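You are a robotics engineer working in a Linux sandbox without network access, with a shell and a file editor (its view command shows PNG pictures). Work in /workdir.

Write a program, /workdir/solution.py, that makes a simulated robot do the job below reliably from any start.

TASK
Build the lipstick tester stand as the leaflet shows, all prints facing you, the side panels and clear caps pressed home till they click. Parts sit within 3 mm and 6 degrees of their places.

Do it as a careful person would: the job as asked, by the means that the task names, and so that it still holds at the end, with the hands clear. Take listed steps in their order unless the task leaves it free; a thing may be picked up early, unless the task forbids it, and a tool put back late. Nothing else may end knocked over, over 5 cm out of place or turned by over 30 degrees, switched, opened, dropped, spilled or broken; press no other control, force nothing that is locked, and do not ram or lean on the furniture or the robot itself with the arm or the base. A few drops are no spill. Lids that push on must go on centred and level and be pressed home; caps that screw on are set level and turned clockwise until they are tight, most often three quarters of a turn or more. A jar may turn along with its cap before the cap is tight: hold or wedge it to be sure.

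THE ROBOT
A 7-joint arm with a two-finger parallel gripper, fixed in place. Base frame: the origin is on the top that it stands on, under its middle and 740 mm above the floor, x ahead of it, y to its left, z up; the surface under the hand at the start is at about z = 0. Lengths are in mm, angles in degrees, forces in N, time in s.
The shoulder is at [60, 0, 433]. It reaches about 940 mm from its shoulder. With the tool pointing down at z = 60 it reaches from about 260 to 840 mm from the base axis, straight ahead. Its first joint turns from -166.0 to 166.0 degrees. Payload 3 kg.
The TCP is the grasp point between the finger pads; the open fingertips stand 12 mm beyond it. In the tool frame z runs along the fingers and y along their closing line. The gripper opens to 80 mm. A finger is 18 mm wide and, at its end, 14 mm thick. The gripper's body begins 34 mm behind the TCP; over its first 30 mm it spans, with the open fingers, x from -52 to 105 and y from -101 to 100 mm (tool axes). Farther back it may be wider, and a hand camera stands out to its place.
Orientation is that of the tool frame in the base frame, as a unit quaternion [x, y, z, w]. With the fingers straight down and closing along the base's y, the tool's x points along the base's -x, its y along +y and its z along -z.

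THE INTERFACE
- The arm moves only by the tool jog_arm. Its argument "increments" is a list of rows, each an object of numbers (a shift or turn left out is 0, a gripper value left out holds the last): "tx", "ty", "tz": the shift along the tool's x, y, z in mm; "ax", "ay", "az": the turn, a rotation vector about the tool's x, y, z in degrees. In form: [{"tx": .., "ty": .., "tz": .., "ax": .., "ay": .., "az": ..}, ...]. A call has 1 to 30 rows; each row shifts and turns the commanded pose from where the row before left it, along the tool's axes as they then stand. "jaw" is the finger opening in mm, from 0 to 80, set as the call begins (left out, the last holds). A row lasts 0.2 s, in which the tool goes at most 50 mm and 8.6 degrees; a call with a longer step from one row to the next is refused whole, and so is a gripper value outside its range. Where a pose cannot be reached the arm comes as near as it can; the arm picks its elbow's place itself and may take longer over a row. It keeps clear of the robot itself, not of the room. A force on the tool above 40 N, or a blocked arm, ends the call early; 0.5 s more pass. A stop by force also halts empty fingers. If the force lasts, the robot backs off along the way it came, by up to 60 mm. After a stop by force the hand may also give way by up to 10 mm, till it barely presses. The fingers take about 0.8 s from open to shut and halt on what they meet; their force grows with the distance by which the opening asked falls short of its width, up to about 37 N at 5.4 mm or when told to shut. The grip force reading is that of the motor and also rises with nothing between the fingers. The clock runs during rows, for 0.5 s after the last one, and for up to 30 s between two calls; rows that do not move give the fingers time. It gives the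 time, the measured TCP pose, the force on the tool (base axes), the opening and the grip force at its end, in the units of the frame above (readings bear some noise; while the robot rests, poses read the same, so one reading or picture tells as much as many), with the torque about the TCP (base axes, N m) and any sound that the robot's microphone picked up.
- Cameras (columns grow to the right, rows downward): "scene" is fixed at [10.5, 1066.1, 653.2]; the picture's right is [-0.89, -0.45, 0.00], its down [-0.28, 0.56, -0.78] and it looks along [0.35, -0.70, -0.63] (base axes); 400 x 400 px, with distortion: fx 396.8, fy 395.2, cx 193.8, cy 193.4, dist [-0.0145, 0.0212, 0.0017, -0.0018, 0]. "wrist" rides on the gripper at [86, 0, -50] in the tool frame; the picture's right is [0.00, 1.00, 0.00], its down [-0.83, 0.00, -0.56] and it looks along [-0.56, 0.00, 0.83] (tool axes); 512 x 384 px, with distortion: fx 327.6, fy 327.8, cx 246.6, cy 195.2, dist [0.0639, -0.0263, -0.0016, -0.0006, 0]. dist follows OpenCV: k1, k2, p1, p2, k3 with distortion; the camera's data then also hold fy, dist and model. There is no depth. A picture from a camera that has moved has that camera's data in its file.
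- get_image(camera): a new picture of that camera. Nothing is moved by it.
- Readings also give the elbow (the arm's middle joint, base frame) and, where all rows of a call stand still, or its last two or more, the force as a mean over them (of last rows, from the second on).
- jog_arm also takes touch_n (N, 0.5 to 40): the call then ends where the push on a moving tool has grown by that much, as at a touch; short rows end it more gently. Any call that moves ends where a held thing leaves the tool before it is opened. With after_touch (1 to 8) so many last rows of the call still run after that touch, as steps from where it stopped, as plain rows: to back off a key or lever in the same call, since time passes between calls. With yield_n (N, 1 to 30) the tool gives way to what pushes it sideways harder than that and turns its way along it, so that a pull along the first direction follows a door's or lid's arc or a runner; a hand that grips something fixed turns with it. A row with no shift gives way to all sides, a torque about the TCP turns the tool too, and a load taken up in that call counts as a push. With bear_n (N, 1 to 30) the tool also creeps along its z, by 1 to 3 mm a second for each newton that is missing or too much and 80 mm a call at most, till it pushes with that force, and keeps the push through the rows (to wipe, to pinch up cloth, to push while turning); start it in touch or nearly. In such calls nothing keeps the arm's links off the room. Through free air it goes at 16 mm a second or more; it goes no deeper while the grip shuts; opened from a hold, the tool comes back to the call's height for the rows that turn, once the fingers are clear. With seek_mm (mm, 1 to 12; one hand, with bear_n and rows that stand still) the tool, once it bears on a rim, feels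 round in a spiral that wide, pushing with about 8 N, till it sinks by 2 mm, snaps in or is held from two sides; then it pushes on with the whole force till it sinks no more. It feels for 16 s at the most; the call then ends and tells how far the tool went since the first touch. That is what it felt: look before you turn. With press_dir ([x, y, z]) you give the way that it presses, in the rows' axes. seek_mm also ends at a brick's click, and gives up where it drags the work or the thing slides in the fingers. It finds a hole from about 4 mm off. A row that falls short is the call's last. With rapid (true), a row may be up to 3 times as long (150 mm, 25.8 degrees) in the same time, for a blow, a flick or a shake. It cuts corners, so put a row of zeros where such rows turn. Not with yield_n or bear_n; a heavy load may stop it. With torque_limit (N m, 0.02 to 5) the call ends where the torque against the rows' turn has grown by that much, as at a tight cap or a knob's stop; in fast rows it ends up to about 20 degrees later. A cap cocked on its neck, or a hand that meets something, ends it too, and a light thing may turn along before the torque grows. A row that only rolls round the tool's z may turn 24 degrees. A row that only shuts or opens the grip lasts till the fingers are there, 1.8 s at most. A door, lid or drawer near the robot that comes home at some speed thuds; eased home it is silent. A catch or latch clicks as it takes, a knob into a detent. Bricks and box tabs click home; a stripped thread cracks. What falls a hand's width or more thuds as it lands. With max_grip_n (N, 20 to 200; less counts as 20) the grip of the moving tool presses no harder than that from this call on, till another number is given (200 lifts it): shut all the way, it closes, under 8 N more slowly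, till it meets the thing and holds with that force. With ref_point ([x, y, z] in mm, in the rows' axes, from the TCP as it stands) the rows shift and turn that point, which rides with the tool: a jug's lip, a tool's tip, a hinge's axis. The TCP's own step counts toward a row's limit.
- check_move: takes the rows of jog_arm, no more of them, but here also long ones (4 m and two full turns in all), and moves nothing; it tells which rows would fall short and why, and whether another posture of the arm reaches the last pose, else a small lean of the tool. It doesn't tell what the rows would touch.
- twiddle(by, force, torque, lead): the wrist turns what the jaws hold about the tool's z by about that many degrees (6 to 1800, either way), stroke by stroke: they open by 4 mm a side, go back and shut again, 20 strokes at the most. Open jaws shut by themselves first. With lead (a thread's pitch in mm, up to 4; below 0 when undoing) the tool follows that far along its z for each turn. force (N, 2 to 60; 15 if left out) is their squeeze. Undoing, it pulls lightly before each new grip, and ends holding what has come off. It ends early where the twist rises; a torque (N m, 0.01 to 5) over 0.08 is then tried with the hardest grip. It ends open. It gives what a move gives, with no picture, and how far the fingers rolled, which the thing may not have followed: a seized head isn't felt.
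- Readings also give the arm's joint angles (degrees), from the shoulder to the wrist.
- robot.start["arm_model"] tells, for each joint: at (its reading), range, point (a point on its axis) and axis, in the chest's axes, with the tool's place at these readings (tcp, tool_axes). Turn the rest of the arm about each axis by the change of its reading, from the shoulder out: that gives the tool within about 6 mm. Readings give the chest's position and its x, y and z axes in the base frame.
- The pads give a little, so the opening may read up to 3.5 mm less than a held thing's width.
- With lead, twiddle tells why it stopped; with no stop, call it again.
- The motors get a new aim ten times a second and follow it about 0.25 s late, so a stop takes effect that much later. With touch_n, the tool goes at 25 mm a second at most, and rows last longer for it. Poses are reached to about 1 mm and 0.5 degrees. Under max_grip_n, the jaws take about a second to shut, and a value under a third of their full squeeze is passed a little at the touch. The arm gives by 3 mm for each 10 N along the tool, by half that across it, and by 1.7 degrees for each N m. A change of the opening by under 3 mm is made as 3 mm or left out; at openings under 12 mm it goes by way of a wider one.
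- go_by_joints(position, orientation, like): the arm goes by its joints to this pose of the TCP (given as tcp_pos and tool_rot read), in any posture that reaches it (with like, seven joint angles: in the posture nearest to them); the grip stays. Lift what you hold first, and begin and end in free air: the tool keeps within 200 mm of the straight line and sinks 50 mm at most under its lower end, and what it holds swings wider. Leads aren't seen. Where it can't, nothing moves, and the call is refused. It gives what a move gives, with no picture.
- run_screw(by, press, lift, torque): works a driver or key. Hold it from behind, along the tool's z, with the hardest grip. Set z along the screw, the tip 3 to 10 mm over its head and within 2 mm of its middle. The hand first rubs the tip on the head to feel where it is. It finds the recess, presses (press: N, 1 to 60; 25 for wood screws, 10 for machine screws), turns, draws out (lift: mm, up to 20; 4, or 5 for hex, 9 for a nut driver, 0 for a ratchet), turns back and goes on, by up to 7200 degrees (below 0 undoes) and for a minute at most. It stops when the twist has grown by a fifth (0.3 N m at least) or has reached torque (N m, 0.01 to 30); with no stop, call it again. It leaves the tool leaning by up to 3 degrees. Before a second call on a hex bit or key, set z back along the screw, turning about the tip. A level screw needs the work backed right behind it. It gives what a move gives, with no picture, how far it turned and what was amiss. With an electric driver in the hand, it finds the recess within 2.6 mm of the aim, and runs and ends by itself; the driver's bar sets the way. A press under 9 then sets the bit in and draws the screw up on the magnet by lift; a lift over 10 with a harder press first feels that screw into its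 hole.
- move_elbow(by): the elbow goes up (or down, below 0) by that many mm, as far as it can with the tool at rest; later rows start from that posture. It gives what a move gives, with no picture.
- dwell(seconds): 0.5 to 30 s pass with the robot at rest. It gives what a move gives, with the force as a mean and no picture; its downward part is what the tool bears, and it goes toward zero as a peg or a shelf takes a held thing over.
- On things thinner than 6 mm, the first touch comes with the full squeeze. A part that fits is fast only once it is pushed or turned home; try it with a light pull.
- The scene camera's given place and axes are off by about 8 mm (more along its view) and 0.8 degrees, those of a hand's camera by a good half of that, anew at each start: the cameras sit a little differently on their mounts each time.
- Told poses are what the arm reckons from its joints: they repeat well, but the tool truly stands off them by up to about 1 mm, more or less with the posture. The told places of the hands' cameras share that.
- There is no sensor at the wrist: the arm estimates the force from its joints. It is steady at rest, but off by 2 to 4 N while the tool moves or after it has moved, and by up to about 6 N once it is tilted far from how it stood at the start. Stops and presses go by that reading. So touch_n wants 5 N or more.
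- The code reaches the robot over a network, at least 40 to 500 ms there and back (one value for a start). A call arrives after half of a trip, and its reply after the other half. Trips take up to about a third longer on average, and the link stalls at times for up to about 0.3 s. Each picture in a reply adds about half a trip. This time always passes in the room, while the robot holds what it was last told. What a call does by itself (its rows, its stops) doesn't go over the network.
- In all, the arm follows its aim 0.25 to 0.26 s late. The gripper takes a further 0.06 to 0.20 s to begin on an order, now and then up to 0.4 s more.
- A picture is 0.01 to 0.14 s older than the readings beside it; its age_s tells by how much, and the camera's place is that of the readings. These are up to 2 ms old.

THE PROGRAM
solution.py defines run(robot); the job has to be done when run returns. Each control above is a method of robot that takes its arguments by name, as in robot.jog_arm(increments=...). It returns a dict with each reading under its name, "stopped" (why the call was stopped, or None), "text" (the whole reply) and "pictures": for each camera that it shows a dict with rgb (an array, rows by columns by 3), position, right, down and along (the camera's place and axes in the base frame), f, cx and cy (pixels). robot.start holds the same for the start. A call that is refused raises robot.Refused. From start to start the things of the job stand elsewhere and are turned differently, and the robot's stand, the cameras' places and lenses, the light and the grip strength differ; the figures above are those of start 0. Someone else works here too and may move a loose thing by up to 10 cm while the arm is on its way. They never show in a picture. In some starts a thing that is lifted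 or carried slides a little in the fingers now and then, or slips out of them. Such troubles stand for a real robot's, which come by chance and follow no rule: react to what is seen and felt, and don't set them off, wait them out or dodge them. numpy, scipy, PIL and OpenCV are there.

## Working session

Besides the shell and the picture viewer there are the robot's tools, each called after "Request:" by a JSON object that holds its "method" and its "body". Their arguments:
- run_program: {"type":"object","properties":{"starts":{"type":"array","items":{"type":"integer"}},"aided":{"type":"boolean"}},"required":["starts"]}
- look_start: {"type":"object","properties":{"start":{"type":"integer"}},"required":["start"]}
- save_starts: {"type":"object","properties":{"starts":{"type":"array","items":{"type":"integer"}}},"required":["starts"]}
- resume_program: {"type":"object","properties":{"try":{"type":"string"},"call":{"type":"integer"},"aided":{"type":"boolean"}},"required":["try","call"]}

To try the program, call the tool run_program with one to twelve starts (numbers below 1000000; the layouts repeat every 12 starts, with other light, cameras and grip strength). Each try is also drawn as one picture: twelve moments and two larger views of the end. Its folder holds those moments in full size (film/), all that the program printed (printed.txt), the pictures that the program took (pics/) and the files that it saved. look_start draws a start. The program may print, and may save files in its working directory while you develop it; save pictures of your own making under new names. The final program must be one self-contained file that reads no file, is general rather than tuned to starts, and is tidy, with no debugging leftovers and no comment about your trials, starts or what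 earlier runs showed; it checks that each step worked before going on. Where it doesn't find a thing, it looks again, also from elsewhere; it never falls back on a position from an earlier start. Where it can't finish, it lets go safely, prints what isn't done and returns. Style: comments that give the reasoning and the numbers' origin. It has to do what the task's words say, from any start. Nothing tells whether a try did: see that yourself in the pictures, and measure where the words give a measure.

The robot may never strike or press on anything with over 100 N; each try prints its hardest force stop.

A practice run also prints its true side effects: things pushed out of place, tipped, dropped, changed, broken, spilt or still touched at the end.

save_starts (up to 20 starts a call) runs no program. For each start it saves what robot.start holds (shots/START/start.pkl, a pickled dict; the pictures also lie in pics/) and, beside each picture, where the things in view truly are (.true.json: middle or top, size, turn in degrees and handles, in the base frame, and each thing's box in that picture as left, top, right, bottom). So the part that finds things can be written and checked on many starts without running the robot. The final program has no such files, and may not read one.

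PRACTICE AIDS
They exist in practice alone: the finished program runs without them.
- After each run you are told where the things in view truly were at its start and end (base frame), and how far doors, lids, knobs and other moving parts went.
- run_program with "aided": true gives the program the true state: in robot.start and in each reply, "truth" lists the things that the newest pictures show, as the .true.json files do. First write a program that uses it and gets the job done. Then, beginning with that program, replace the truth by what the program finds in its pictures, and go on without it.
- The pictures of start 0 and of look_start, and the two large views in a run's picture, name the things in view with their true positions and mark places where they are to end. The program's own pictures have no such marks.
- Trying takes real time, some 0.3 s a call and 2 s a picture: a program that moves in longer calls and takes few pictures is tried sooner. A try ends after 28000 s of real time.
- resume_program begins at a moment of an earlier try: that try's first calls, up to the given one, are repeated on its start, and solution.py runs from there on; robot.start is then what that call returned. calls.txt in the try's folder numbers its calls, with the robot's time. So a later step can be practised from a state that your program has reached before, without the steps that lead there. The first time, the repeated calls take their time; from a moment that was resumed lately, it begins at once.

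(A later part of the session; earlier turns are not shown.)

```bash
cd /workdir; wc -l src/*.py; cat build.sh; cat src/a_shapes.py
```

```text
  292 src/a_shapes.py
  309 src/b_arm.py
  190 src/c_plan.py
  337 src/d_eyes.py
  337 src/e_scout.py
  312 src/f_job.py
 1777 total
cd /workdir; cat src/*.py > core.py
"""Build the lipstick tester stand as its leaflet shows.

The hand camera is first calibrated on the plinth. Every part is then found by
its colours, measured by fitting its outline, picked with a grasp that also
suits its place, measured again in the fingers, felt into its seat and checked.
A part that was moved or dropped is simply looked for again.

Units are mm, degrees and N. A pose is a 4 x 4 matrix in the base frame. Each
part's own frame has its origin under its middle, z up and its print facing -y.
"""
import heapq
from collections import namedtuple
from functools import cached_property

import cv2
import numpy as np
from scipy.ndimage import gaussian_filter1d
from scipy.spatial.transform import Rotation


# ------------------------------------------------------------------ geometry

X, Y, Z = np.eye(3)


def shift(x=0.0, y=0.0, z=0.0):
    T = np.eye(4)
    T[:3, 3] = x, y, z
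    return T


def turn(axis, degrees):
    return rigid(Rotation.from_euler(axis, degrees, degrees=True).as_matrix())


def rigid(R, p=(0, 0, 0)):
    T = shift(*p)
    T[:3, :3] = R
    return T


def twist(v):
    """The pose for a shift v[:3] and a rotation vector v[3:]."""
    return rigid(cv2.Rodrigues(np.radians(v[3:6]))[0], v[:3])


def twists(v):
    """The same for a stack of them."""
    T = np.tile(np.eye(4), (len(v), 1, 1))
    T[:, :3, :3], T[:, :3, 3] = Rotation.from_rotvec(v[:, 3:], degrees=True).as_matrix(), v[:, :3]
    return T


def untwist(T):
    return np.r_[T[:3, 3], Rotation.from_matrix(T[:3, :3]).as_rotvec(degrees=True)]


def inv(T):
    return np.linalg.inv(T)


def apply(T, points):
    """Points moved by one pose, or by each of a stack of poses."""
    moved = np.asarray(points) @ np.swapaxes(T[..., :3, :3], -1, -2)
    return moved + (T[:3, 3] if T.ndim == 2 else T[:, None, :3, 3])


def norm(v):
    return np.sqrt(np.sum(np.square(v), axis=-1))


def unit(v):
    return v / np.maximum(norm(v), 1e-9)[..., None]


def heading(v):
    return np.degrees(np.arctan2(v[1], v[0]))


def angle(a, b):
    return np.degrees(np.arccos(np.clip(unit(a) @ unit(b), -1, 1)))


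def raised(T, height):
    return shift(z=height) @ T


def hand_down(yaw, lean=0.0):
    """Tool axes, fingers down, the camera looking towards `yaw`. A positive
    lean swings the fingertips that way too, and so lowers the camera."""
    return turn('z', yaw) @ turn('y', 180 - lean)


# -------------------------------------------------------------------- shapes

def spread(half, step):
    """A column of values across -1..1: the middles of pieces of 2 * half at most `step` long."""
    count = int(np.ceil(2 * half / step))
    return (2 * np.arange(count)[:, None] + 1) / count - 1


class Solid(namedtuple('Solid', 'round centre half colour')):
    """A box, or a cylinder along z."""

    def distance(self, points):
        d = np.abs(points - self.centre.astype(points.dtype))
        x, y, z = (d[..., i] for i in range(3))
        z = z - self.half[2]
        if self.round:
            x = y = np.hypot(x, y) - self.half[0]
            outside = np.hypot(np.maximum(x, 0), np.maximum(z, 0))
        else:
            x, y = x - self.half[0], y - self.half[1]
            outside = np.sqrt(sum(np.maximum(c, 0) ** 2 for c in (x, y, z)))
        return outside + np.minimum(np.maximum(np.maximum(x, y), z), 0)

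    def skin(self, step):
        """Points about `step` apart on the surface, edges included."""
        x, y, z = (np.linspace(-1, 1, int(np.ceil(2 * h / step)) + 1) for h in self.half)
        if self.round:
            a = np.linspace(0, 2 * np.pi, max(8, int(6.3 * self.half[0] / step)), endpoint=False)
            grid = np.array([(np.cos(t), np.sin(t), h) for t in a for h in z] + [(0, 0, -1), (0, 0, 1)])
        else:
            grid = np.stack(np.meshgrid(x, y, z), -1).reshape(-1, 3)
            grid = grid[np.abs(grid).max(1) == 1]
        return self.centre + grid * self.half

    def patches(self, step):
        """The surface cut into patches: their middles, and their normals scaled by their areas."""
        cuts = [spread(h, step) for h in self.half]
        if self.round:
            radius, a = self.half[0], np.pi * spread(np.pi * self.half[0], min(step, 0.8 * self.half[0]))
            ring = np.cos(a) * X + np.sin(a) * Y
            side = np.vstack([ring + z * Z for z in cuts[2]])
            faces = [(side, side * (X + Y), 4 * np.pi * radius * self.half[2])]
            faces += [(np.vstack([0.7 * ring[::2], 0 * Z]) + end * Z, end * Z, np.pi * radius ** 2) for end in (-1, 1)]
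        else:
            faces = [(np.array([i * u + j * v + end * w for i in cuts[k - 2] for j in cuts[k - 1]]), end * w,
                      4 * (self.half @ u) * (self.half @ v))
                     for k, (u, v, w) in enumerate(((Y, Z, X), (Z, X, Y), (X, Y, Z))) for end in (-1, 1)]
        return (self.centre + np.vstack([p for p, _, _ in faces]) * self.half,
                np.vstack([np.broadcast_to(n, p.shape) * area / len(p) for p, n, area in faces]))

    def edges(self, eye, step):
        """Points on the edges, and on a cylinder's flanks as seen from `eye`, with their tangents."""
        if self.round:
            a = np.pi * spread(np.pi * self.half[0], step)
            lines = [(np.cos(a) * X + np.sin(a) * Y + end * Z, np.cos(a) * Y - np.sin(a) * X) for end in (-1, 1)]
            eye = (eye - self.centre)[:2]
            wide = np.arccos(min(self.half[0] / norm(eye), 1))
            lines += [(np.cos(a) * X + np.sin(a) * Y + spread(self.half[2], step) * Z, Z)
                      for a in np.radians(heading(eye)) + [-wide, wide]]
        else:
            lines = [(spread(self.half @ u, step) * u + i * v + j * w, u)
                     for u, v, w in ((X, Y, Z), (Y, Z, X), (Z, X, Y)) for i in (-1, 1) for j in (-1, 1)]
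        return (self.centre + np.vstack([p for p, _ in lines]) * self.half,
                np.vstack([np.broadcast_to(t, p.shape) for p, t in lines]))

    def span(self, eye, rays):
        """Where the lines eye + t * ray enter and leave; enter > leave for a miss."""
        eye = eye - self.centre
        safe = np.where(np.abs(rays) < 1e-9, 1e-9, rays)
        a, b = (-self.half - eye) / safe, (self.half - eye) / safe
        enter, leave = np.minimum(a, b), np.maximum(a, b)
        if not self.round:
            return enter.max(-1), leave.min(-1)
        flat = np.sum(safe[..., :2] ** 2, -1)
        middle = -(safe[..., :2] @ eye[:2]) / flat
        square = middle ** 2 - (eye[:2] @ eye[:2] - self.half[0] ** 2) / flat
        reach = np.where(square > 0, np.sqrt(np.abs(square)), -1e9)
        return np.maximum(enter[..., 2], middle - reach), np.minimum(leave[..., 2], middle + reach)


def box(x, y, z, colour=''):
    """Each of x, y and z is a range, or a width about zero."""
    spans = np.array([s if np.ndim(s) else (-s / 2, s / 2) for s in (x, y, z)], float)
    return Solid(False, spans.mean(1), np.diff(spans)[:, 0] / 2, colour)


def rod(diameter, z, colour='', x=0.0, y=0.0):
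    across = np.array([-diameter, diameter]) / 2
    return box(x + across, y + across, z, colour)._replace(round=True)


# The kit, measured on rectified close-ups from the calibrated hand camera.
SHADES = ('violet', 'cocoa', 'sand', 'ruby', 'coral', 'peony')
SHAPES = {
    'plinth': [box(286.6, 143.6, (0, 20), 'any')],
    'panel': [box(6, 100, (0, 26), 'maroon'), box(6, (0, 50), (0, 62), 'maroon'),
              box(6, (-36, -20), (0, 48), 'maroon'), box(6, (20, 36), (0, 84), 'maroon')],
    'white': [box(216, 34, (0, 18))],
    'grey': [box(216, 34, (0, 18))],
    'cap': [rod(20.7, (0, 43.8), 'clear')],
    'pot': [rod(40, (0.3, 44), 'teal'), rod(41, (44, 54), 'white')],
    'card': [box(170, 3, (0, 200), 'white')],
    'tray': [box(197, 147, (0, 18))],
    'rack': [box(188, (-68, 130), (0, 26))],
    'leaflet': [box(423, (0, 4), (0, 303), 'white')],
    'easel': [box(423, (70, 230), (0, 130))],
    'mount': [box((-190, 146), (-131, 213), (60, 100)), rod(270, (0, 60))],
    'column': [rod(165, (100, 500))],
    'pole': [rod(80, (100, 1200))],
    # Keep-outs: the wall, the shop's goods beside the kit's patch, and all that is not yet surveyed.
    'wall': [box(3000, (0, 400), (0, 1200))],
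    'goods': [box((0, 400), 900, (0, 140))],
    'sign': [box((0, 400), (0, 400), (0, 320))],
    'unseen': [box(4000, 4000, (-50, 0))],
}
KEEP_OUTS = ('easel', 'wall', 'goods', 'sign', 'unseen')
SHAPES.update({shade: [rod(20.6, (0, 36), shade), rod(15.9, (36, 56), 'gold'), rod(12, (56, 72), shade)]
               for shade in SHADES})
# Prints and holes, as skins that only the camera cares about. The sides of the
# plinth and the bars mirror the table, so that their tops alone show their colour.
MARKS = {
    'plinth': [box(286.6, 143.6, (19.9, 20.01), 'black')],
    'card': [box(170, (-1.6, -1.5), (0, 145), 'pink'), box(170, (-1.6, -1.5), (145, 200))],
    'tray': [rod(22.5, (18, 18.1), 'hole', 51.5 * (i - 1.5), 51.5 * (j - 1)) for i in range(4) for j in range(3)],
}
MARKS.update({bar: [box(216, 34, (18, 18.1), bar)] + [rod(22.4, (18.1, 18.2), 'hole', x) for x in (-54, 0, 54)]
              for bar in ('white', 'grey')})
MARKS.update({shade: [rod(12.2, (65, 76), 'any')] for shade in SHADES})  # the tip is cut aslant


class Thing:
    def __init__(self, kind, pose, margin=0.0):
        self.kind, self.pose = kind, pose
        self.solids = SHAPES[kind]
        self.looks = self.solids + MARKS.get(kind, [])
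        self.coloured = [s for s in self.looks if s.colour not in ('', 'any')]
        self.margin = margin  # how much more room it needs, being less well known
        self.seat = None  # its place on the stand, once it is there
        self.home = False  # if it has clicked there, where it has to
        self.sure = False  # if it is known which way round it is
        self.askew = False  # if it leans on something
        self.steady = False  # if it has been missed, but turned out not to have moved
        self.cleared = False  # if it is known to be out of the stand's shadow
        self.mishaps = 0
        self.round = self.solids[0].round
        self.height = max(s.centre[2] + s.half[2] for s in self.solids)

    def skin(self, step=10):
        return np.vstack([s.skin(step) for s in self.solids])

    def middle(self):
        return apply(self.pose, [0, 0, self.height / 2])

    def upright(self):
        return self.pose[2, 2] > 0.9

    def hit(self, eye, rays):
        """For each ray, how far it goes to the thing, and the solid that it meets."""
        back = inv(self.pose)
        spans = np.array([s.span(apply(back, eye), rays @ back[:3, :3].T) for s in self.looks])
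        depth = np.where((spans[:, 0] < spans[:, 1]) & (spans[:, 0] > 0), spans[:, 0], np.inf)
        return depth.min(0), depth.argmin(0)

    def distance(self, points):
        local = apply(inv(self.pose).astype(points.dtype), points)
        return np.min([s.distance(local) for s in self.solids], axis=0) - self.margin


# The hand in the tool frame, from the given figures and pictures of its sides:
# palm, body, the block opposite the camera, the camera and its stalk.
HAND = np.vstack([
    box(38, 196, (-40, -34)).skin(9), box(46, 206, (-60, -44)).skin(14),
    box(60, 206, (-115, -75)).skin(25), box((-54, -30), 34, (-82, -45)).skin(9),
    apply(shift(94, 0, -66) @ turn('y', -34), box(26, 30, 26).skin(9)),
    apply(shift(55, 0, -85) @ turn('y', -25), box(60, 10, 10).skin(10)),
    box(88, (-92, 60), (-165, -115)).skin(28)])
FINGER = np.vstack([box(18, (0, 14), (-8, 12)).skin(5), box(20, (6, 22), (-18, -14)).skin(7),
                    box(21, (12, 27), (-34, -23)).skin(7)])


def fingers(opening):
    one = FINGER + [0, opening / 2, 0]
    return np.vstack([one, one * [1, -1, 1]])


def room_around(points, things, enough=30.0):
    """For each of a stack of point sets, its least distance to the things."""
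    points = points.astype(np.float32)
    room = np.full(len(points), enough)
    for thing in things:
        corners = apply(thing.pose, thing.skin(1e3))
        pad = enough + thing.margin + 0.1 * thing.solids[0].half[0] * thing.round
        low, high = corners.min(0) - pad, corners.max(0) + pad
        near = points[..., 2] < high[2]
        for i in range(2):
            near &= (points[..., i] > low[i]) & (points[..., i] < high[i])
        if near.any():
            np.minimum.at(room, np.nonzero(near)[0], thing.distance(points[near]))
    return room
```

```bash
cd /workdir; cat src/b_arm.py; cat sim.py
```

```text
# ---------------------------------------------------------------- kinematics

class Kinematics:
    """The arm as robot.start describes it. Joint angles are in degrees, and
    every method takes a stack of them, to weigh many candidates at once."""

    def __init__(self, start):
        model = start['arm_model']
        chest = shift(*start['chest position'])
        self.at = np.array(model['at'])
        self.low, self.high = np.array(model['range']).T
        self.points = apply(chest, model['point'])
        self.axes = unit(np.array(model['axis']))
        tool_axes = Rotation.from_matrix(np.array(model['tool_axes']).T).as_matrix()
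        self.tool = chest @ rigid(tool_axes, model['tcp'])
        self.shoulder = self.points[0]

    def forward(self, q):
        """The tool's poses, and a point and the direction of each joint's axis."""
        R, t = np.tile(np.eye(3), (len(q), 1, 1)), np.zeros((len(q), 3))
        points, axes = [], []
        for point, axis, change in zip(self.points, self.axes, np.radians(q - self.at).T):
            points.append(R @ point + t)
            axes.append(R @ axis)
            K, change = np.cross(np.eye(3), axis), change[:, None, None]
            R = R @ (np.eye(3) + np.sin(change) * K + (1 - np.cos(change)) * (K @ K))
            t = points[-1] - R @ point
        T = np.tile(np.eye(4), (len(q), 1, 1))
        T[:, :3, :3], T[:, :3, 3] = R, t
        return T @ self.tool, np.stack(points, 1), np.stack(axes, 1)

    def solve(self, goals, q, rounds=14, settle=False):
        """Damped least squares from the postures q. To `settle` is to use the spare
        freedom to keep the elbow up and the joints off their limits. Gives q and if it fits."""
        q = np.array(np.broadcast_to(q, (len(goals), 7)))
        for k in range(rounds + 1):
            T, points, axes = self.forward(q)
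            spin = Rotation.from_matrix(goals[:, :3, :3] @ T[:, :3, :3].transpose(0, 2, 1))
            miss = np.hstack([(goals - T)[:, :3, 3] / 300, spin.as_rotvec()])
            if k == rounds:
                return q, norm(miss) < 0.002
            J = np.concatenate([np.cross(axes, T[:, None, :3, 3] - points) / 300, axes], 2)
            pull = np.maximum(self.low + 15 - q, 0) - np.maximum(q - self.high + 15, 0)
            weight = (pull != 0) * 1.0
            pull[:, 2], weight[:, 2] = -q[:, 2], 0.1
            weight *= 0.03 * 0.7 ** k if settle and k < rounds - 5 else 0
            damping = 1e-5 + 0.1 * np.sum(miss ** 2, 1)
            normal = J @ J.transpose(0, 2, 1) + (weight + damping[:, None])[:, None] * np.eye(7)
            want = J @ miss[..., None] + (weight * np.radians(pull))[..., None]
            step = np.degrees(np.linalg.solve(normal, want)[..., 0])
            step *= np.minimum(1, 30 / (np.abs(step).max(1) + 1e-9))[:, None]
            q = np.clip(q + step, self.low + 0.5, self.high - 0.5)

    def within(self, goals):
        """A quick test of reach: up to the wrist, 207 mm behind the TCP, the links add up to 808 mm."""
        return norm(goals[:, :3, 3] - 207 * goals[:, :3, 2] - self.shoulder) < 808

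    def postures(self, goals):
        """The easiest posture for each goal and its strain, infinite if there
        is none. Wrist bent either way and straight are tried in turn."""
        best, strain = np.zeros((len(goals), 7)), np.full(len(goals), np.inf)
        wrists = goals[:, :3, 3] - 207 * goals[:, :3, 2] - self.shoulder
        for swing, bend in ((0, 0), (-25, 70), (25, -70), (0, 140), (0, -140)):
            todo = np.nonzero((strain > 3) & self.within(goals))[0]
            if not len(todo):
                break
            q = np.tile([0.0, 25, swing, 115, bend, 40, 0], (len(todo), 1))
            q[:, 0] = heading(wrists[todo].T) - swing
            rest = inv(self.forward(q)[0]) @ goals[todo]
            roll = np.degrees(np.arctan2(rest[:, 1, 0] - rest[:, 0, 1], rest[:, 0, 0] + rest[:, 1, 1]))
            lowest = (self.low[6] + self.high[6]) / 2 - 180
            q[:, 6] = (roll - lowest) % 360 + lowest
            q, fits = self.solve(goals[todo], q, 30, settle=True)
            new = np.where(fits, self.strain(q), np.inf)
            better = new < strain[todo]
            best[todo[better]], strain[todo[better]] = q[better], new[better]
        return best, strain

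    def strain(self, q):
        """Grows near a joint's limit, with a swung elbow and with a straight one."""
        spare = np.minimum(q - self.low, self.high - q)
        spare[:, 3] = np.minimum(spare[:, 3], 0.6 * np.abs(q[:, 3] - 27))
        return np.sum(np.maximum(1 - spare / 15, 0) ** 2, 1) * 8 + np.abs(q[:, 2]) / 25 + (q[:, 4] / 100) ** 2


# -------------------------------------------------------------------- motion

class Trouble(Exception):
    """A step did not work out; the caller looks again and tries anew."""


class NoWay(Trouble):
    """There is no room for a move, which therefore was not begun."""


class Lost(Trouble):
    """A thing is not where it should be; `places` are where to look for it."""

    def __init__(self, thing, *places):
        super().__init__(f'the {thing.kind} is not where it should be')
        self.thing, self.places = thing, places or [thing.middle()]


class Arm:
    """Moves the tool, keeping clear of `things`."""

    def __init__(self, robot):
        self.robot = robot
        self.kin = Kinematics(robot.start)
        self.things = [Thing('mount', shift(), 4), Thing('pole', shift(-150, 180)),
                       Thing('column', shift(*self.kin.shoulder[:2]), 10)]
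        self.held = self.hold = None  # the thing in the fingers, and its pose in the tool frame
        self.grip = 0.0  # the opening with which it was taken
        self.random = np.random.default_rng(0)
        self.clicked = False  # set by a click, cleared by whoever listens for one
        self.reply = robot.start
        self.take(robot.start)
        self.aim = self.pose

    def take(self, reply):
        """Note a reply's readings, and raise the alarm if the fingers have shut on nothing."""
        self.reply, before = reply, np.array(self.reply['tcp_pos'])
        self.pose = rigid(Rotation.from_quat(reply['tool_rot']).as_matrix(), reply['tcp_pos'])
        self.q = np.array(reply['joint angles'])
        self.width = reply['width']
        self.clicked |= any(sound in str(reply.get('heard')) for sound in ('snap', 'click'))
        if self.held and (self.width < 0.4 * self.grip or 'left the tool' in str(reply['stopped'])):
            thing, self.held, self.aim = self.held, None, self.pose
            raise Lost(thing, (before + self.pose[:3, 3]) / 2, before)
        return reply

    def obstacles(self, but=()):
        return [t for t in self.things if t is not self.held and t not in but]

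    def bodies(self, but=()):
        """The obstacles that are really there, and so can hide something."""
        return [t for t in self.obstacles(but) if t.kind not in KEEP_OUTS]

    def hand_room(self, poses, opening, but=(), enough=30.0):
        """Room around the hand. The fingertips may come right down to the table."""
        body, tips = apply(poses, HAND), apply(poses, fingers(opening))
        room = room_around(np.hstack([body, tips]), self.obstacles(but), enough)
        room = np.minimum(room, 2 * body[..., 2].min(1))
        return np.where(tips[..., 2].min(1) < 0, -1, room)

    def link_room(self, q):
        """Room around the forearm and wrist, as balls 62 mm in radius (they
        bulge by 75 mm along the sixth axis), and between hand and upper arm."""
        T, joints, axes = self.kin.forward(q)
        elbow, wrist, flange = joints[:, 3], joints[:, 5], joints[:, 6]
        balls = [elbow + (wrist - elbow) * s for s in np.linspace(0, 1, 7)]
        balls += [wrist + 75 * axes[:, 5], wrist + 65 * axes[:, 5] + (elbow - wrist) / 4]
        balls = np.stack(balls + [flange - back * T[:, :3, 2] for back in (60, 107, 135)], 1)
        outer = [t for t in self.obstacles() if t.kind != 'column']
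        room = np.minimum(room_around(balls, outer, 100.0), balls[..., 2].min(1)) - 62
        upper = np.stack([joints[:, 1] + (elbow - joints[:, 1]) * s for s in (0.2, 0.5, 0.8)], 1)
        gaps = norm(apply(T, HAND[::12])[:, :, None] - upper[:, None])
        return np.minimum(room, gaps.min((1, 2)) - 85)

    def path_room(self, q):
        """Room at each posture of a free move, for the load too."""
        poses = self.kin.forward(q)[0]
        points = [HAND[::2], fingers(self.width)[::2]]
        if self.held:
            points.append(apply(self.hold, self.held.skin(12)))
        points = apply(poses, np.vstack(points))
        room = np.minimum(room_around(points, self.obstacles()), points[..., 2].min(1))
        return np.minimum(room, self.link_room(q))

    def jog(self, goals, step=30.0, still=0, **options):
        """Go through the poses in straight lines, then stand for `still` rows."""
        rows, here = [], self.aim
        for goal in np.reshape(goals, (-1, 4, 4)):
            way = untwist(inv(here) @ goal)
            count = int(np.ceil(max(norm(way[:3]) / step, norm(way[3:]) / 7, 1e-6)))
            stops = [twist(way * k / count) for k in range(count + 1)]
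            rows += [untwist(inv(a) @ b) for a, b in zip(stops, stops[1:])]
            here = goal
        rows += [np.zeros(6)] * still
        rows = [dict(zip(('tx', 'ty', 'tz', 'ax', 'ay', 'az'), map(float, row))) for row in rows]
        for first in range(0, len(rows), 30):
            if self.take(self.robot.jog_arm(increments=rows[first:first + 30], **options))['stopped']:
                break
        feeling = self.reply['stopped'] or 'bear_n' in options or 'yield_n' in options
        self.aim = self.pose if feeling or not self.is_at(here, 2.5) else here
        return self.reply

    def is_at(self, goal, within):
        miss = untwist(inv(self.pose) @ goal)
        return norm(miss[:3]) < within and norm(miss[3:]) < within

    def line(self, goal, step=30.0, **options):
        """Go straight to a pose. After a press the robot's own aim lies deeper
        than the tool, by an untold amount, which a second try makes up."""
        for _ in range(2):
            if self.jog(goal, step, **options)['stopped']:
                break
            if self.is_at(goal, 2.5):
                return
        raise Trouble(f"a move fell short ({self.reply['stopped']})")

    def jaws(self, opening, still=1, **options):
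        return self.jog(self.aim, still=still, jaw=float(opening), **options)

    def swing(self, q, longest=50.0):
        """Go to the posture q by the joints. Over a long leg the robot may
        choose a way of its own, so no joint turns by more than `longest`."""
        for stop in np.linspace(self.q, q, int(np.abs(q - self.q).max() / longest) + 2)[1:]:
            goal = self.kin.forward(stop[None])[0][0]
            try:
                self.take(self.robot.go_by_joints(
                    position=goal[:3, 3].tolist(), like=stop.tolist(),
                    orientation=Rotation.from_matrix(goal[:3, :3]).as_quat().tolist()))
            except self.robot.Refused as refusal:
                if longest < 10:
                    raise Trouble(f'a move was refused ({refusal})') from None
                self.swing(stop, longest / 2)
            self.aim = self.pose
            if self.reply['stopped'] or not self.is_at(goal, 6):
                raise Trouble(f"a move fell short ({self.reply['stopped']})")

    def column(self, pose, q):
        """Heights straight above a pose that the arm can rise to, with their postures."""
        heights = np.array([0, 20, 45, 75, 110, 150, 200, 260.0])
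        above, fits = self.kin.solve(np.array([raised(pose, h) for h in heights]), q)
        above[0], fits[0] = q, True
        room = self.path_room(above)
        fits[1:] &= (room[1:] >= min(room[0], 10) - 3) & (np.abs(np.diff(above, axis=0)).max(1) < 35)
        good = np.logical_and.accumulate(fits)
        good &= room >= min(room[good].max(), 10)
        return heights[good], above[good]

    def is_free(self, a, b, room_a, room_b):
        """If the joints can go straight from a to b, with 20 mm of room except
        near tighter ends, and within what go_by_joints allows the tool."""
        q = np.linspace(a, b, int(np.abs(b - a).max() / 2.5) + 5)
        tcp = self.kin.forward(q)[0][:, :3, 3]
        if (tcp[:, 2].min() < min(tcp[0, 2], tcp[-1, 2]) - 35
                or norm(tcp - np.linspace(tcp[0], tcp[-1], len(q))).max() > 150):
            return False
        need = np.minimum(20, np.minimum(room_a - 2 + 0.2 * norm(tcp - tcp[0]),
                                         room_b - 2 + 0.2 * norm(tcp - tcp[-1])))
        return all((self.path_room(q[k::4]) >= need[k::4]).all() for k in (2, 0, 1, 3))

    def detours(self, q, other):
        """Random roomy postures: some a little above q, some on the way from
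        it to a high posture in which the tool is over all on the table."""
        pose = self.kin.forward(q[None])[0][0]
        steps = self.random.normal([0, 0, 90, 0, 0, 0], [70, 70, 50, 8, 8, 8], (30, 6))
        steps[:8, 2:] = 5, 0, 0, 0  # level ones lead out from under something
        close, fits = self.kin.solve(np.array([shift(*s[:3]) @ pose @ twist(s * [0, 0, 0, 1, 1, 1])
                                               for s in steps]), q)
        between = q + (other - q) * self.random.uniform(-0.1, 0.5, (15, 1))
        high = np.array([[b[0] + b[2], -10, 0, 130, 0, 60, b[6] + b[4]] for b in between])
        far = between + (high - between) * self.random.uniform(0.2, 1, (15, 1))
        vias = np.clip(np.vstack([close[fits], far]), self.kin.low + 3, self.kin.high - 3)
        return vias[self.path_room(vias) > 20.5]

    def route(self, goal, q_goal, tries=3):
        """A free way: straight up, across by the joints, and straight down.
        Low ways come first, so that a load has least far to fall. It is the
        shortest path through a few postures, each leg tested only when needed."""
        lifts, first = self.column(self.pose, self.q)
        drops, last = self.column(goal, q_goal)
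        nodes = np.vstack([first, last, self.detours(self.q, q_goal), self.detours(q_goal, self.q)])
        room, z = self.path_room(nodes), self.kin.forward(nodes)[0][:, 2, 3]
        queue, done = [(lift, i, (i,)) for i, lift in enumerate(lifts)], set()
        for _ in range(6000):
            if not queue:
                break
            cost, i, path = heapq.heappop(queue)
            if i < 0:
                return lifts[path[0]], nodes[list(path)]
            j = path[max(len(path) - 2, 0)]
            if i in done or (j != i and not self.is_free(nodes[j], nodes[i], room[j], room[i])):
                continue
            done.add(i)
            if 0 <= i - len(first) < len(last):
                heapq.heappush(queue, (cost + drops[i - len(first)], -1, path))
            for k in set(range(len(first), len(nodes))) - done:
                leg = 150 + np.abs(nodes[k] - nodes[i]).max() + 0.3 * (z[i] + z[k])
                heapq.heappush(queue, (cost + leg, k, path + (k,)))
        if not tries:
            raise NoWay('there is no free way')
        return self.route(goal, q_goal, tries - 1)

    def travel(self, goal, q_goal=None):
        """Go to a pose in free air."""
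        if q_goal is None:
            q, strain = self.kin.postures(goal[None])
            if not np.isfinite(strain[0]):
                raise NoWay('a pose is out of reach')
            q_goal = q[0]
        near = np.abs(q_goal - self.q).max() < 25
        if near:
            room = self.path_room(np.linspace(self.q, q_goal, 8))
            near = room.min() > min(room[0], room[-1], 14) - 1
        if not near:
            for _ in range(3):  # on the way up the robot picks its own posture
                lift, stops = self.route(goal, q_goal)
                if lift:
                    self.line(raised(self.pose, lift))
                if np.abs(stops[0] - self.q).max() < 12:
                    break
            for q in stops[1:]:
                self.swing(q)
        self.line(goal)
# planning-only simulator on surveyed worlds: sim.py layout[:seed] ...
import os; os.environ['OMP_NUM_THREADS']='1'; os.environ['OPENBLAS_NUM_THREADS']='1'
import sys,pickle,time,io,contextlib,glob,traceback,core,tracer
from core import *
class Fake:
    class Refused(Exception): pass
    def __init__(s,start):
        s.start=start; s.kin=Kinematics(start); s.q=np.array(start['joint angles']); s.w=80.; s.n=0; s.last={'time':0}; s.stop=0; s.bad=[]
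        s.aim=s.kin.forward(s.q[None])[0][0]
    def reply(s):
        T=s.kin.forward(s.q[None])[0][0]; s.n+=1
        return {'tcp_pos':T[:3,3].tolist(),'tool_rot':Rotation.from_matrix(T[:3,:3]).as_quat().tolist(),'joint angles':s.q.tolist(),'width':s.w,'stopped':None}
    def jog_arm(s,increments,jaw=None,**k):
        for r in increments:
            s.aim=s.aim@twist(np.array([r[a] for a in('tx','ty','tz','ax','ay','az')]))
            s.q=s.kin.solve(s.aim[None],s.q)[0][0]
        if jaw is not None: s.w=max(jaw,s.stop)
        return s.reply()
    def go_by_joints(s,position,orientation,like):
        s.aim=rigid(Rotation.from_quat(orientation).as_matrix(),position); s.q=np.array(like); return s.reply()
class V:
    def __init__(s,e): s.e=e
    def eye(s): return s.e
def patch():
    Scout.snap=lambda s:V(apply(s.arm.pose,[86,0,-50]))
    Scout.refine=lambda s,t,v:0.6
    Scout.check_stand=(lambda f:lambda s,*a,**k:f(s,*a,**k))(Scout.check_stand)
    core.outline=lambda *a:([],); core.fit=lambda *a,**k:0.6
    for k in FACING: FACING[k]=lambda *a:2.0
    Job.stand_is_there=lambda s,v:True
    def feel(s,goal,depth): s.arm.line(goal,step=10); return 0.0,True
    Job.feel_in=feel
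    def click(s): s.arm.clicked=True
    Job.press_till_click=click
    pick=Job.pick
    def p(s,t,w,v):
        s.arm.robot.stop=w.grasp.width
        try: pick(s,t,w,v)
        finally: s.arm.robot.stop=0
    Job.pick=p
    press=Job.press
    def pr(s,t):
        try: press(s,t)
        except Lost: pass
        t.home=True
    Job.press=pr
def load(n,seed=0):
    f=[f for f in sorted(glob.glob('/workdir/runs/*/world.pkl')) if int(f.split('start')[1].split('/')[0])%12==n and len(pickle.load(open(f,'rb'))['things'])>27][-1]
    w=pickle.load(open(f,'rb')); r=Fake(w['start']); j=Job(r); arm=j.arm; arm.things=[]
    for k,p,m,sure,askew in w['things']:
        t=Thing(k,p,m); t.sure,t.askew=sure,askew; arm.things.append(t)
    j.scout.table=w['table']; j.scout.plinth=next(t for t in arm.things if t.kind=='plinth'); j.scout.survey=lambda:None
    if not any(t.kind=='wall' for t in arm.things):
        lf=next(t for t in arm.things if t.kind=='leaflet'); gd=next(t for t in arm.things if t.kind=='goods')
        arm.things.append(Thing('wall',shift(*lf.pose[:2,3])@turn('z',heading(-gd.pose[:,0]))@shift(y=185)))
    if seed:
        g=np.random.default_rng(seed*100+n); P=j.scout.plinth.pose
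        for t in j.loose():
            if t.kind in('panel','card'): continue
            for _ in range(200):
                m=t.middle(); d=g.uniform(-70,70,2); T=shift(*(m[:2]+d))@turn('z',g.uniform(-180,180) if t.round else g.uniform(-30,30))@shift(*-m[:2])@t.pose
                T[2,3]=T[2,3] if T[2,3]>8 else 0
                pts=apply(T,t.skin(6)); mid=apply(T,[0,0,t.height/2]); loc=apply(inv(P),mid)
                if room_around(pts[None],[o for o in arm.things if o is not t])[0]>12 and j.scout.inland(mid[None])[0]>15 and 260<norm(mid[:2]) and norm(mid[:2]-[60,0])<868 and loc[0]<200 and loc[1]<190: t.pose=T; break
    return j
def one(a):
    n,seed=(list(map(int,a.split(':')))+[0])[:2]; j=load(n,seed); t0=time.process_time(); out=io.StringIO()
    os.makedirs('/workdir/simtr',exist_ok=True); tracer.D['states']=None; tracer.D['job']=j; tracer.D['depth']=0; tracer.install(j.arm.robot,open(f'/workdir/simtr/{n}_{seed}.txt','w'))
    with contextlib.redirect_stdout(out):
        try: left=j.build()
        except Exception: traceback.print_exc(file=out); left=[]
    from collections import Counter
    tr=open(f'/workdir/simtr/{n}_{seed}.txt').read()
    return f"{a}: left {[s.kind for s in left][:4]} calls {j.arm.robot.n} cpu {time.process_time()-t0:.0f} aside {tr.count('> move_aside')} down {tr.count('> set_down')} {dict(Counter(out.getvalue().splitlines()))}"
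if __name__=='__main__':
    from multiprocessing import Pool
    patch()
    for r in Pool(2).imap(one,sys.argv[1:]): print(r,flush=True)
```

```bash
cd /workdir; cat src/c_plan.py
```

```text
# ------------------------------------------------------------------ grasping

# pose: of the tool in the part's frame; width: of the part there; cost: 0 for the
# best hold; slack: how much wider the part is to fingers that come askew.
Grasp = namedtuple('Grasp', 'pose width cost slack', defaults=[0])
# Where the tool is to be, the arm's posture at the start of its last straight
# stretch, that start, and the finger opening that fits in there.
Stance = namedtuple('Stance', 'cost pose q start opening')
NO_STANCE = Stance(np.inf, None, None, None, None)
Way = namedtuple('Way', 'cost grasp stance')


def tip_depth(lean):
    """How far the lowest corner of a leaning finger (18 mm wide) is under the TCP."""
    return 12.7 * abs(np.cos(np.radians(lean))) + 9 * abs(np.sin(np.radians(lean)))


def round_grasps(thing):
    """Side grasps; a lean of 0 is from the part's top. Those near 45 degrees
    suit a part both lying and standing, so they can turn it upright."""
    radius = thing.solids[0].half[0]
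    for lean in (0, 10, -10, 20, -20, 30, -30, 38, -38, 45, -45):
        if thing.kind in SHADES:  # by the sleeve, since the palm must clear the tip
            height, width = 37 + tip_depth(lean), 16
        else:
            height, width = thing.height - 14, 2 * radius
        yield Grasp(shift(z=height) @ hand_down(0, lean), width, (lean / 25) ** 2)
    for lean in (45, 50, 70, 90, -90, -110, -135):
        back = max(0, tip_depth(90 - lean) + 1 - radius) * np.sign(lean)  # tips off the table
        height = {'cap': 28, 'pot': 34}.get(thing.kind, 31) if abs(lean) < 60 else 22
        yield Grasp(shift(-back, 0, height) @ hand_down(0, lean), 2 * radius, 1 + (abs(lean) - 45) / 45)


def awkward_round_grasps(thing, random):
    """Random grasps that come askew, by the ends or with the very fingertips,
    to fetch a part from beside something or from the end of the arm's reach."""
    radius, lipstick, standing = thing.solids[0].half[0], thing.kind in SHADES, abs(thing.pose[2, 2]) > 0.7
    width = 16 if lipstick and standing else 2 * radius
    for yaw, lean, tilt, off in random.uniform([0, -52, -15, 0], [360, 52, 15, 1], (60 if standing else 900, 4)):
        tool = turn('z', yaw) @ turn('x', tilt) @ hand_down(0, lean)
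        skew = abs(tilt) if standing else 90 - abs(90 - yaw % 180)
        sin, cos = np.sin(np.radians(skew)), np.cos(np.radians(skew))
        span = min(thing.height * sin + width * cos, (width + 18 * sin) / cos)  # over the ends, or a pad's edges
        tips = [apply(tool, finger)[:, 2].min() for finger in np.split(fingers(span + 6), 2)]
        cost = 4 + (tilt / 9) ** 2 + 4 * sin * cos
        if standing:
            height = 37 - min(tips) if lipstick else thing.height - 14
            tool = shift(*-off * 12 * tool[:2, 2], height) @ tool
            yield Grasp(tool, width, cost + 3 * off ** 2, 2 * np.ceil((span - width) / 2))
        elif max(tips) - min(tips) < radius - 1 and (skew < 35 or not lipstick):  # its tip is soft
            along = -6 - 12 * off if lipstick else (2 * off - 1) * max(0, 10 - skew / 4)
            tool = shift(along, 0, max(radius, 1.5 - min(tips))) @ tool
            yield Grasp(inv(lying((0, 0), 0, thing)) @ tool, width, cost, 2 * np.ceil((span - width) / 2))


def hold_of(grasp):
    """The part's pose in the shut fingers: taken up to 40 degrees askew, it turns square to the pads."""
    hold = inv(grasp.pose)
    if grasp.slack and abs(hold[1, 2]) < 0.65:
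        return rigid(Rotation.align_vectors(hold[:3, 2] * (X + Z), hold[:3, 2])[0].as_matrix()) @ hold
    return hold


def flat_grasps(thing):
    """Grasps across the part's thickness, from above."""
    for side in (1, -1):
        for lean in (0, 10, -10, 20, -20, 30, -30):
            cost = (lean / 20) ** 2
            if thing.kind == 'panel':  # on the tall half, but near the middle
                yield Grasp(shift(0, 9, 56 + abs(lean) / 7) @ hand_down(90 * side, lean), 6, cost)
            elif thing.kind == 'card':  # off the middle, so that the camera sees down one edge
                if lean <= 0:
                    yield Grasp(shift(-28 * side, 0, 182 - lean / 6) @ hand_down(90 - 90 * side, lean), 3, cost)
            elif abs(lean) <= 20:
                for along, tips in ((0, 2), (27, 2), (-27, 2), (0, 9)):  # a shallow hold lifts the palm
                    yield Grasp(shift(along, 0, tip_depth(lean) + tips) @ hand_down(90 - 90 * side, lean),
                                34, cost + abs(along) / 12 + (tips - 2) / 3)


def grasps_for(thing):
    return list(round_grasps(thing) if thing.round else flat_grasps(thing))


def lying(point, yaw, thing):
    """The pose of a round part on its side, its top towards `yaw`."""
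    return (shift(point[0], point[1], thing.solids[0].half[0]) @ turn('z', yaw) @ turn('y', 90)
            @ shift(z=-thing.height / 2))


class Planner:
    """Chooses grasps that have room and can be reached at both ends of a move."""

    def __init__(self, arm, scout):
        self.arm, self.scout = arm, scout

    def stances(self, thing, poses, grasps, rise=None, but=()):
        """For each pose of the thing and each grasp, the best stance. To pick,
        the tool comes along its axis; to set down, from `rise` mm above."""
        index, tools = [], []
        holds = [inv(hold_of(grasp)) if rise else grasp.pose for grasp in grasps]
        for i, pose in enumerate(poses):
            spins = [0]
            if thing.round:  # if it lies, its x axis is spun to point down or up
                spins = range(0, 360, 15) if abs(pose[2, 2]) > 0.7 else heading(-pose[2]) + np.array([0, 180])
            spun = pose @ np.array([turn('z', spin) for spin in spins])
            for j, hold in enumerate(holds):
                steep = [T for T in spun @ hold if T[2, 2] < -0.6 and abs(T[2, 1]) < 0.3]
                tools += steep
                index += [(i, j)] * len(steep)
        best = [[NO_STANCE] * len(grasps) for _ in poses]
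        if not tools:
            return best
        index, tools, kin = np.array(index), np.array(tools), self.arm.kin
        starts = shift(z=rise) @ tools if rise else tools @ shift(z=-55)
        widths = np.array([grasps[j].width + grasps[j].slack for j in index[:, 1]])
        cost, opening = np.full(len(tools), np.inf), widths + 0.0
        for gap, penalty in ((12, 0), (6, 1.5)):  # the fingers open less where it is tight
            for width in set(widths):
                todo = np.nonzero((widths == width) & (cost > penalty) & kin.within(tools))[0]
                room = np.full(len(todo), 12.0)
                for path in (tools, (tools + starts) / 2, starts, raised(tools, 25)):
                    live = room > 1
                    if live.any():
                        room[live] = np.minimum(room[live], self.arm.hand_room(
                            path[todo[live]], max(width + gap, 14), (thing, *but), 12.0))
                new = np.where(room > 1, ((12 - room) / 3.5) ** 2 + penalty, np.inf)
                opening[todo[new < cost[todo]]] = max(width + gap, 14)
                cost[todo] = np.minimum(cost[todo], new)
        live = np.nonzero(np.isfinite(cost))[0]
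        if len(live):
            q, strain = kin.postures(tools[live])
            q_start, fits = kin.solve(starts[live], q)
            fits &= np.isfinite(strain) & (np.abs(q_start - q).max(1) < 40)
            fits &= np.minimum(self.arm.link_room(q), self.arm.link_room(q_start)) > 8
            total = cost[live] + (strain + kin.strain(q_start)) / 2
            for k in np.nonzero(fits)[0]:
                n = live[k]
                i, j = index[n]
                if total[k] < best[i][j].cost:
                    best[i][j] = Stance(total[k], tools[n], q_start[k], starts[n], opening[n])
        return best

    def ways(self, thing, but=()):
        """The ways to pick a thing up, were the things `but` gone; the best first."""
        ways = []
        for family in (grasps_for(thing), awkward_round_grasps(thing, self.arm.random) if thing.round else []):
            if all(way.cost > 9 for way in ways):
                grasps = list(family)
                stances = self.stances(thing, [thing.pose], grasps, but=but)[0]
                ways += [Way(g.cost + s.cost, g, s) for g, s in zip(grasps, stances) if s is not NO_STANCE]
        return sorted(ways, key=lambda way: way.cost)

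    def ease(self, thing, but):
        return min([way.cost for way in self.ways(thing, but)], default=np.inf)

    def spots(self, thing):
        """Free places on the table in front of the stand, the roomiest first."""
        grid = apply(self.scout.plinth.pose, [(x, y, 12) for x in range(-260, 181, 40) for y in range(-390, -119, 30)])
        reach = norm(grid[:, :2] - self.arm.kin.shoulder[:2])
        grid = grid[(reach > 330) & (reach < 640) & (self.scout.inland(grid) > 90)]  # it might roll
        room = room_around(grid[:, None], self.arm.obstacles([thing]), 130.0)
        chosen = []
        for k in np.argsort(-room):
            if room[k] > 22 + thing.height / 2 and all(norm(grid[k] - c) > 70 for c in chosen):
                chosen.append(grid[k])
        return chosen[:5]

    def plan(self, thing, seat, rise, but, limit):
        """The way to pick a thing up, and where to set it down: in its seat or,
        if that costs over `limit`, at a place from where it is better to take."""
        ways, choices = self.ways(thing)[:24], []
        if limit > 0:
            seated = self.stances(thing, [seat], [way.grasp for way in ways], rise, but)[0]
            choices += [(way.cost + down.cost, way, seat) for way, down in zip(ways, seated)]
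        if ways and thing.round and all(cost > limit for cost, _, _ in choices):
            ways, grasps, spots = ways[:10], grasps_for(thing), self.spots(thing)
            seated = self.stances(thing, [seat], grasps, rise, but)[0]
            grasps = [g._replace(cost=g.cost + s.cost) for g, s in zip(grasps, seated) if s is not NO_STANCE]
            rests = [shift(*spot[:2]) for spot in spots]
            rests += [lying(spot, yaw, thing) for spot in spots for yaw in range(0, 360, 30)]
            for rest, downs, ups in zip(rests, self.stances(thing, rests, [way.grasp for way in ways], 35),
                                        self.stances(thing, rests, grasps)):
                later = min([grasp.cost + up.cost for grasp, up in zip(grasps, ups)], default=np.inf)
                choices += [(0.5 * (way.cost + down.cost) + later + 3, way, rest) for way, down in zip(ways, downs)]
        cost, way, rest = min(choices, key=lambda choice: choice[0], default=(np.inf, None, None))
        if not np.isfinite(cost):
            raise NoWay(f'no grasp of the {thing.kind} has room')
        return way, rest
```

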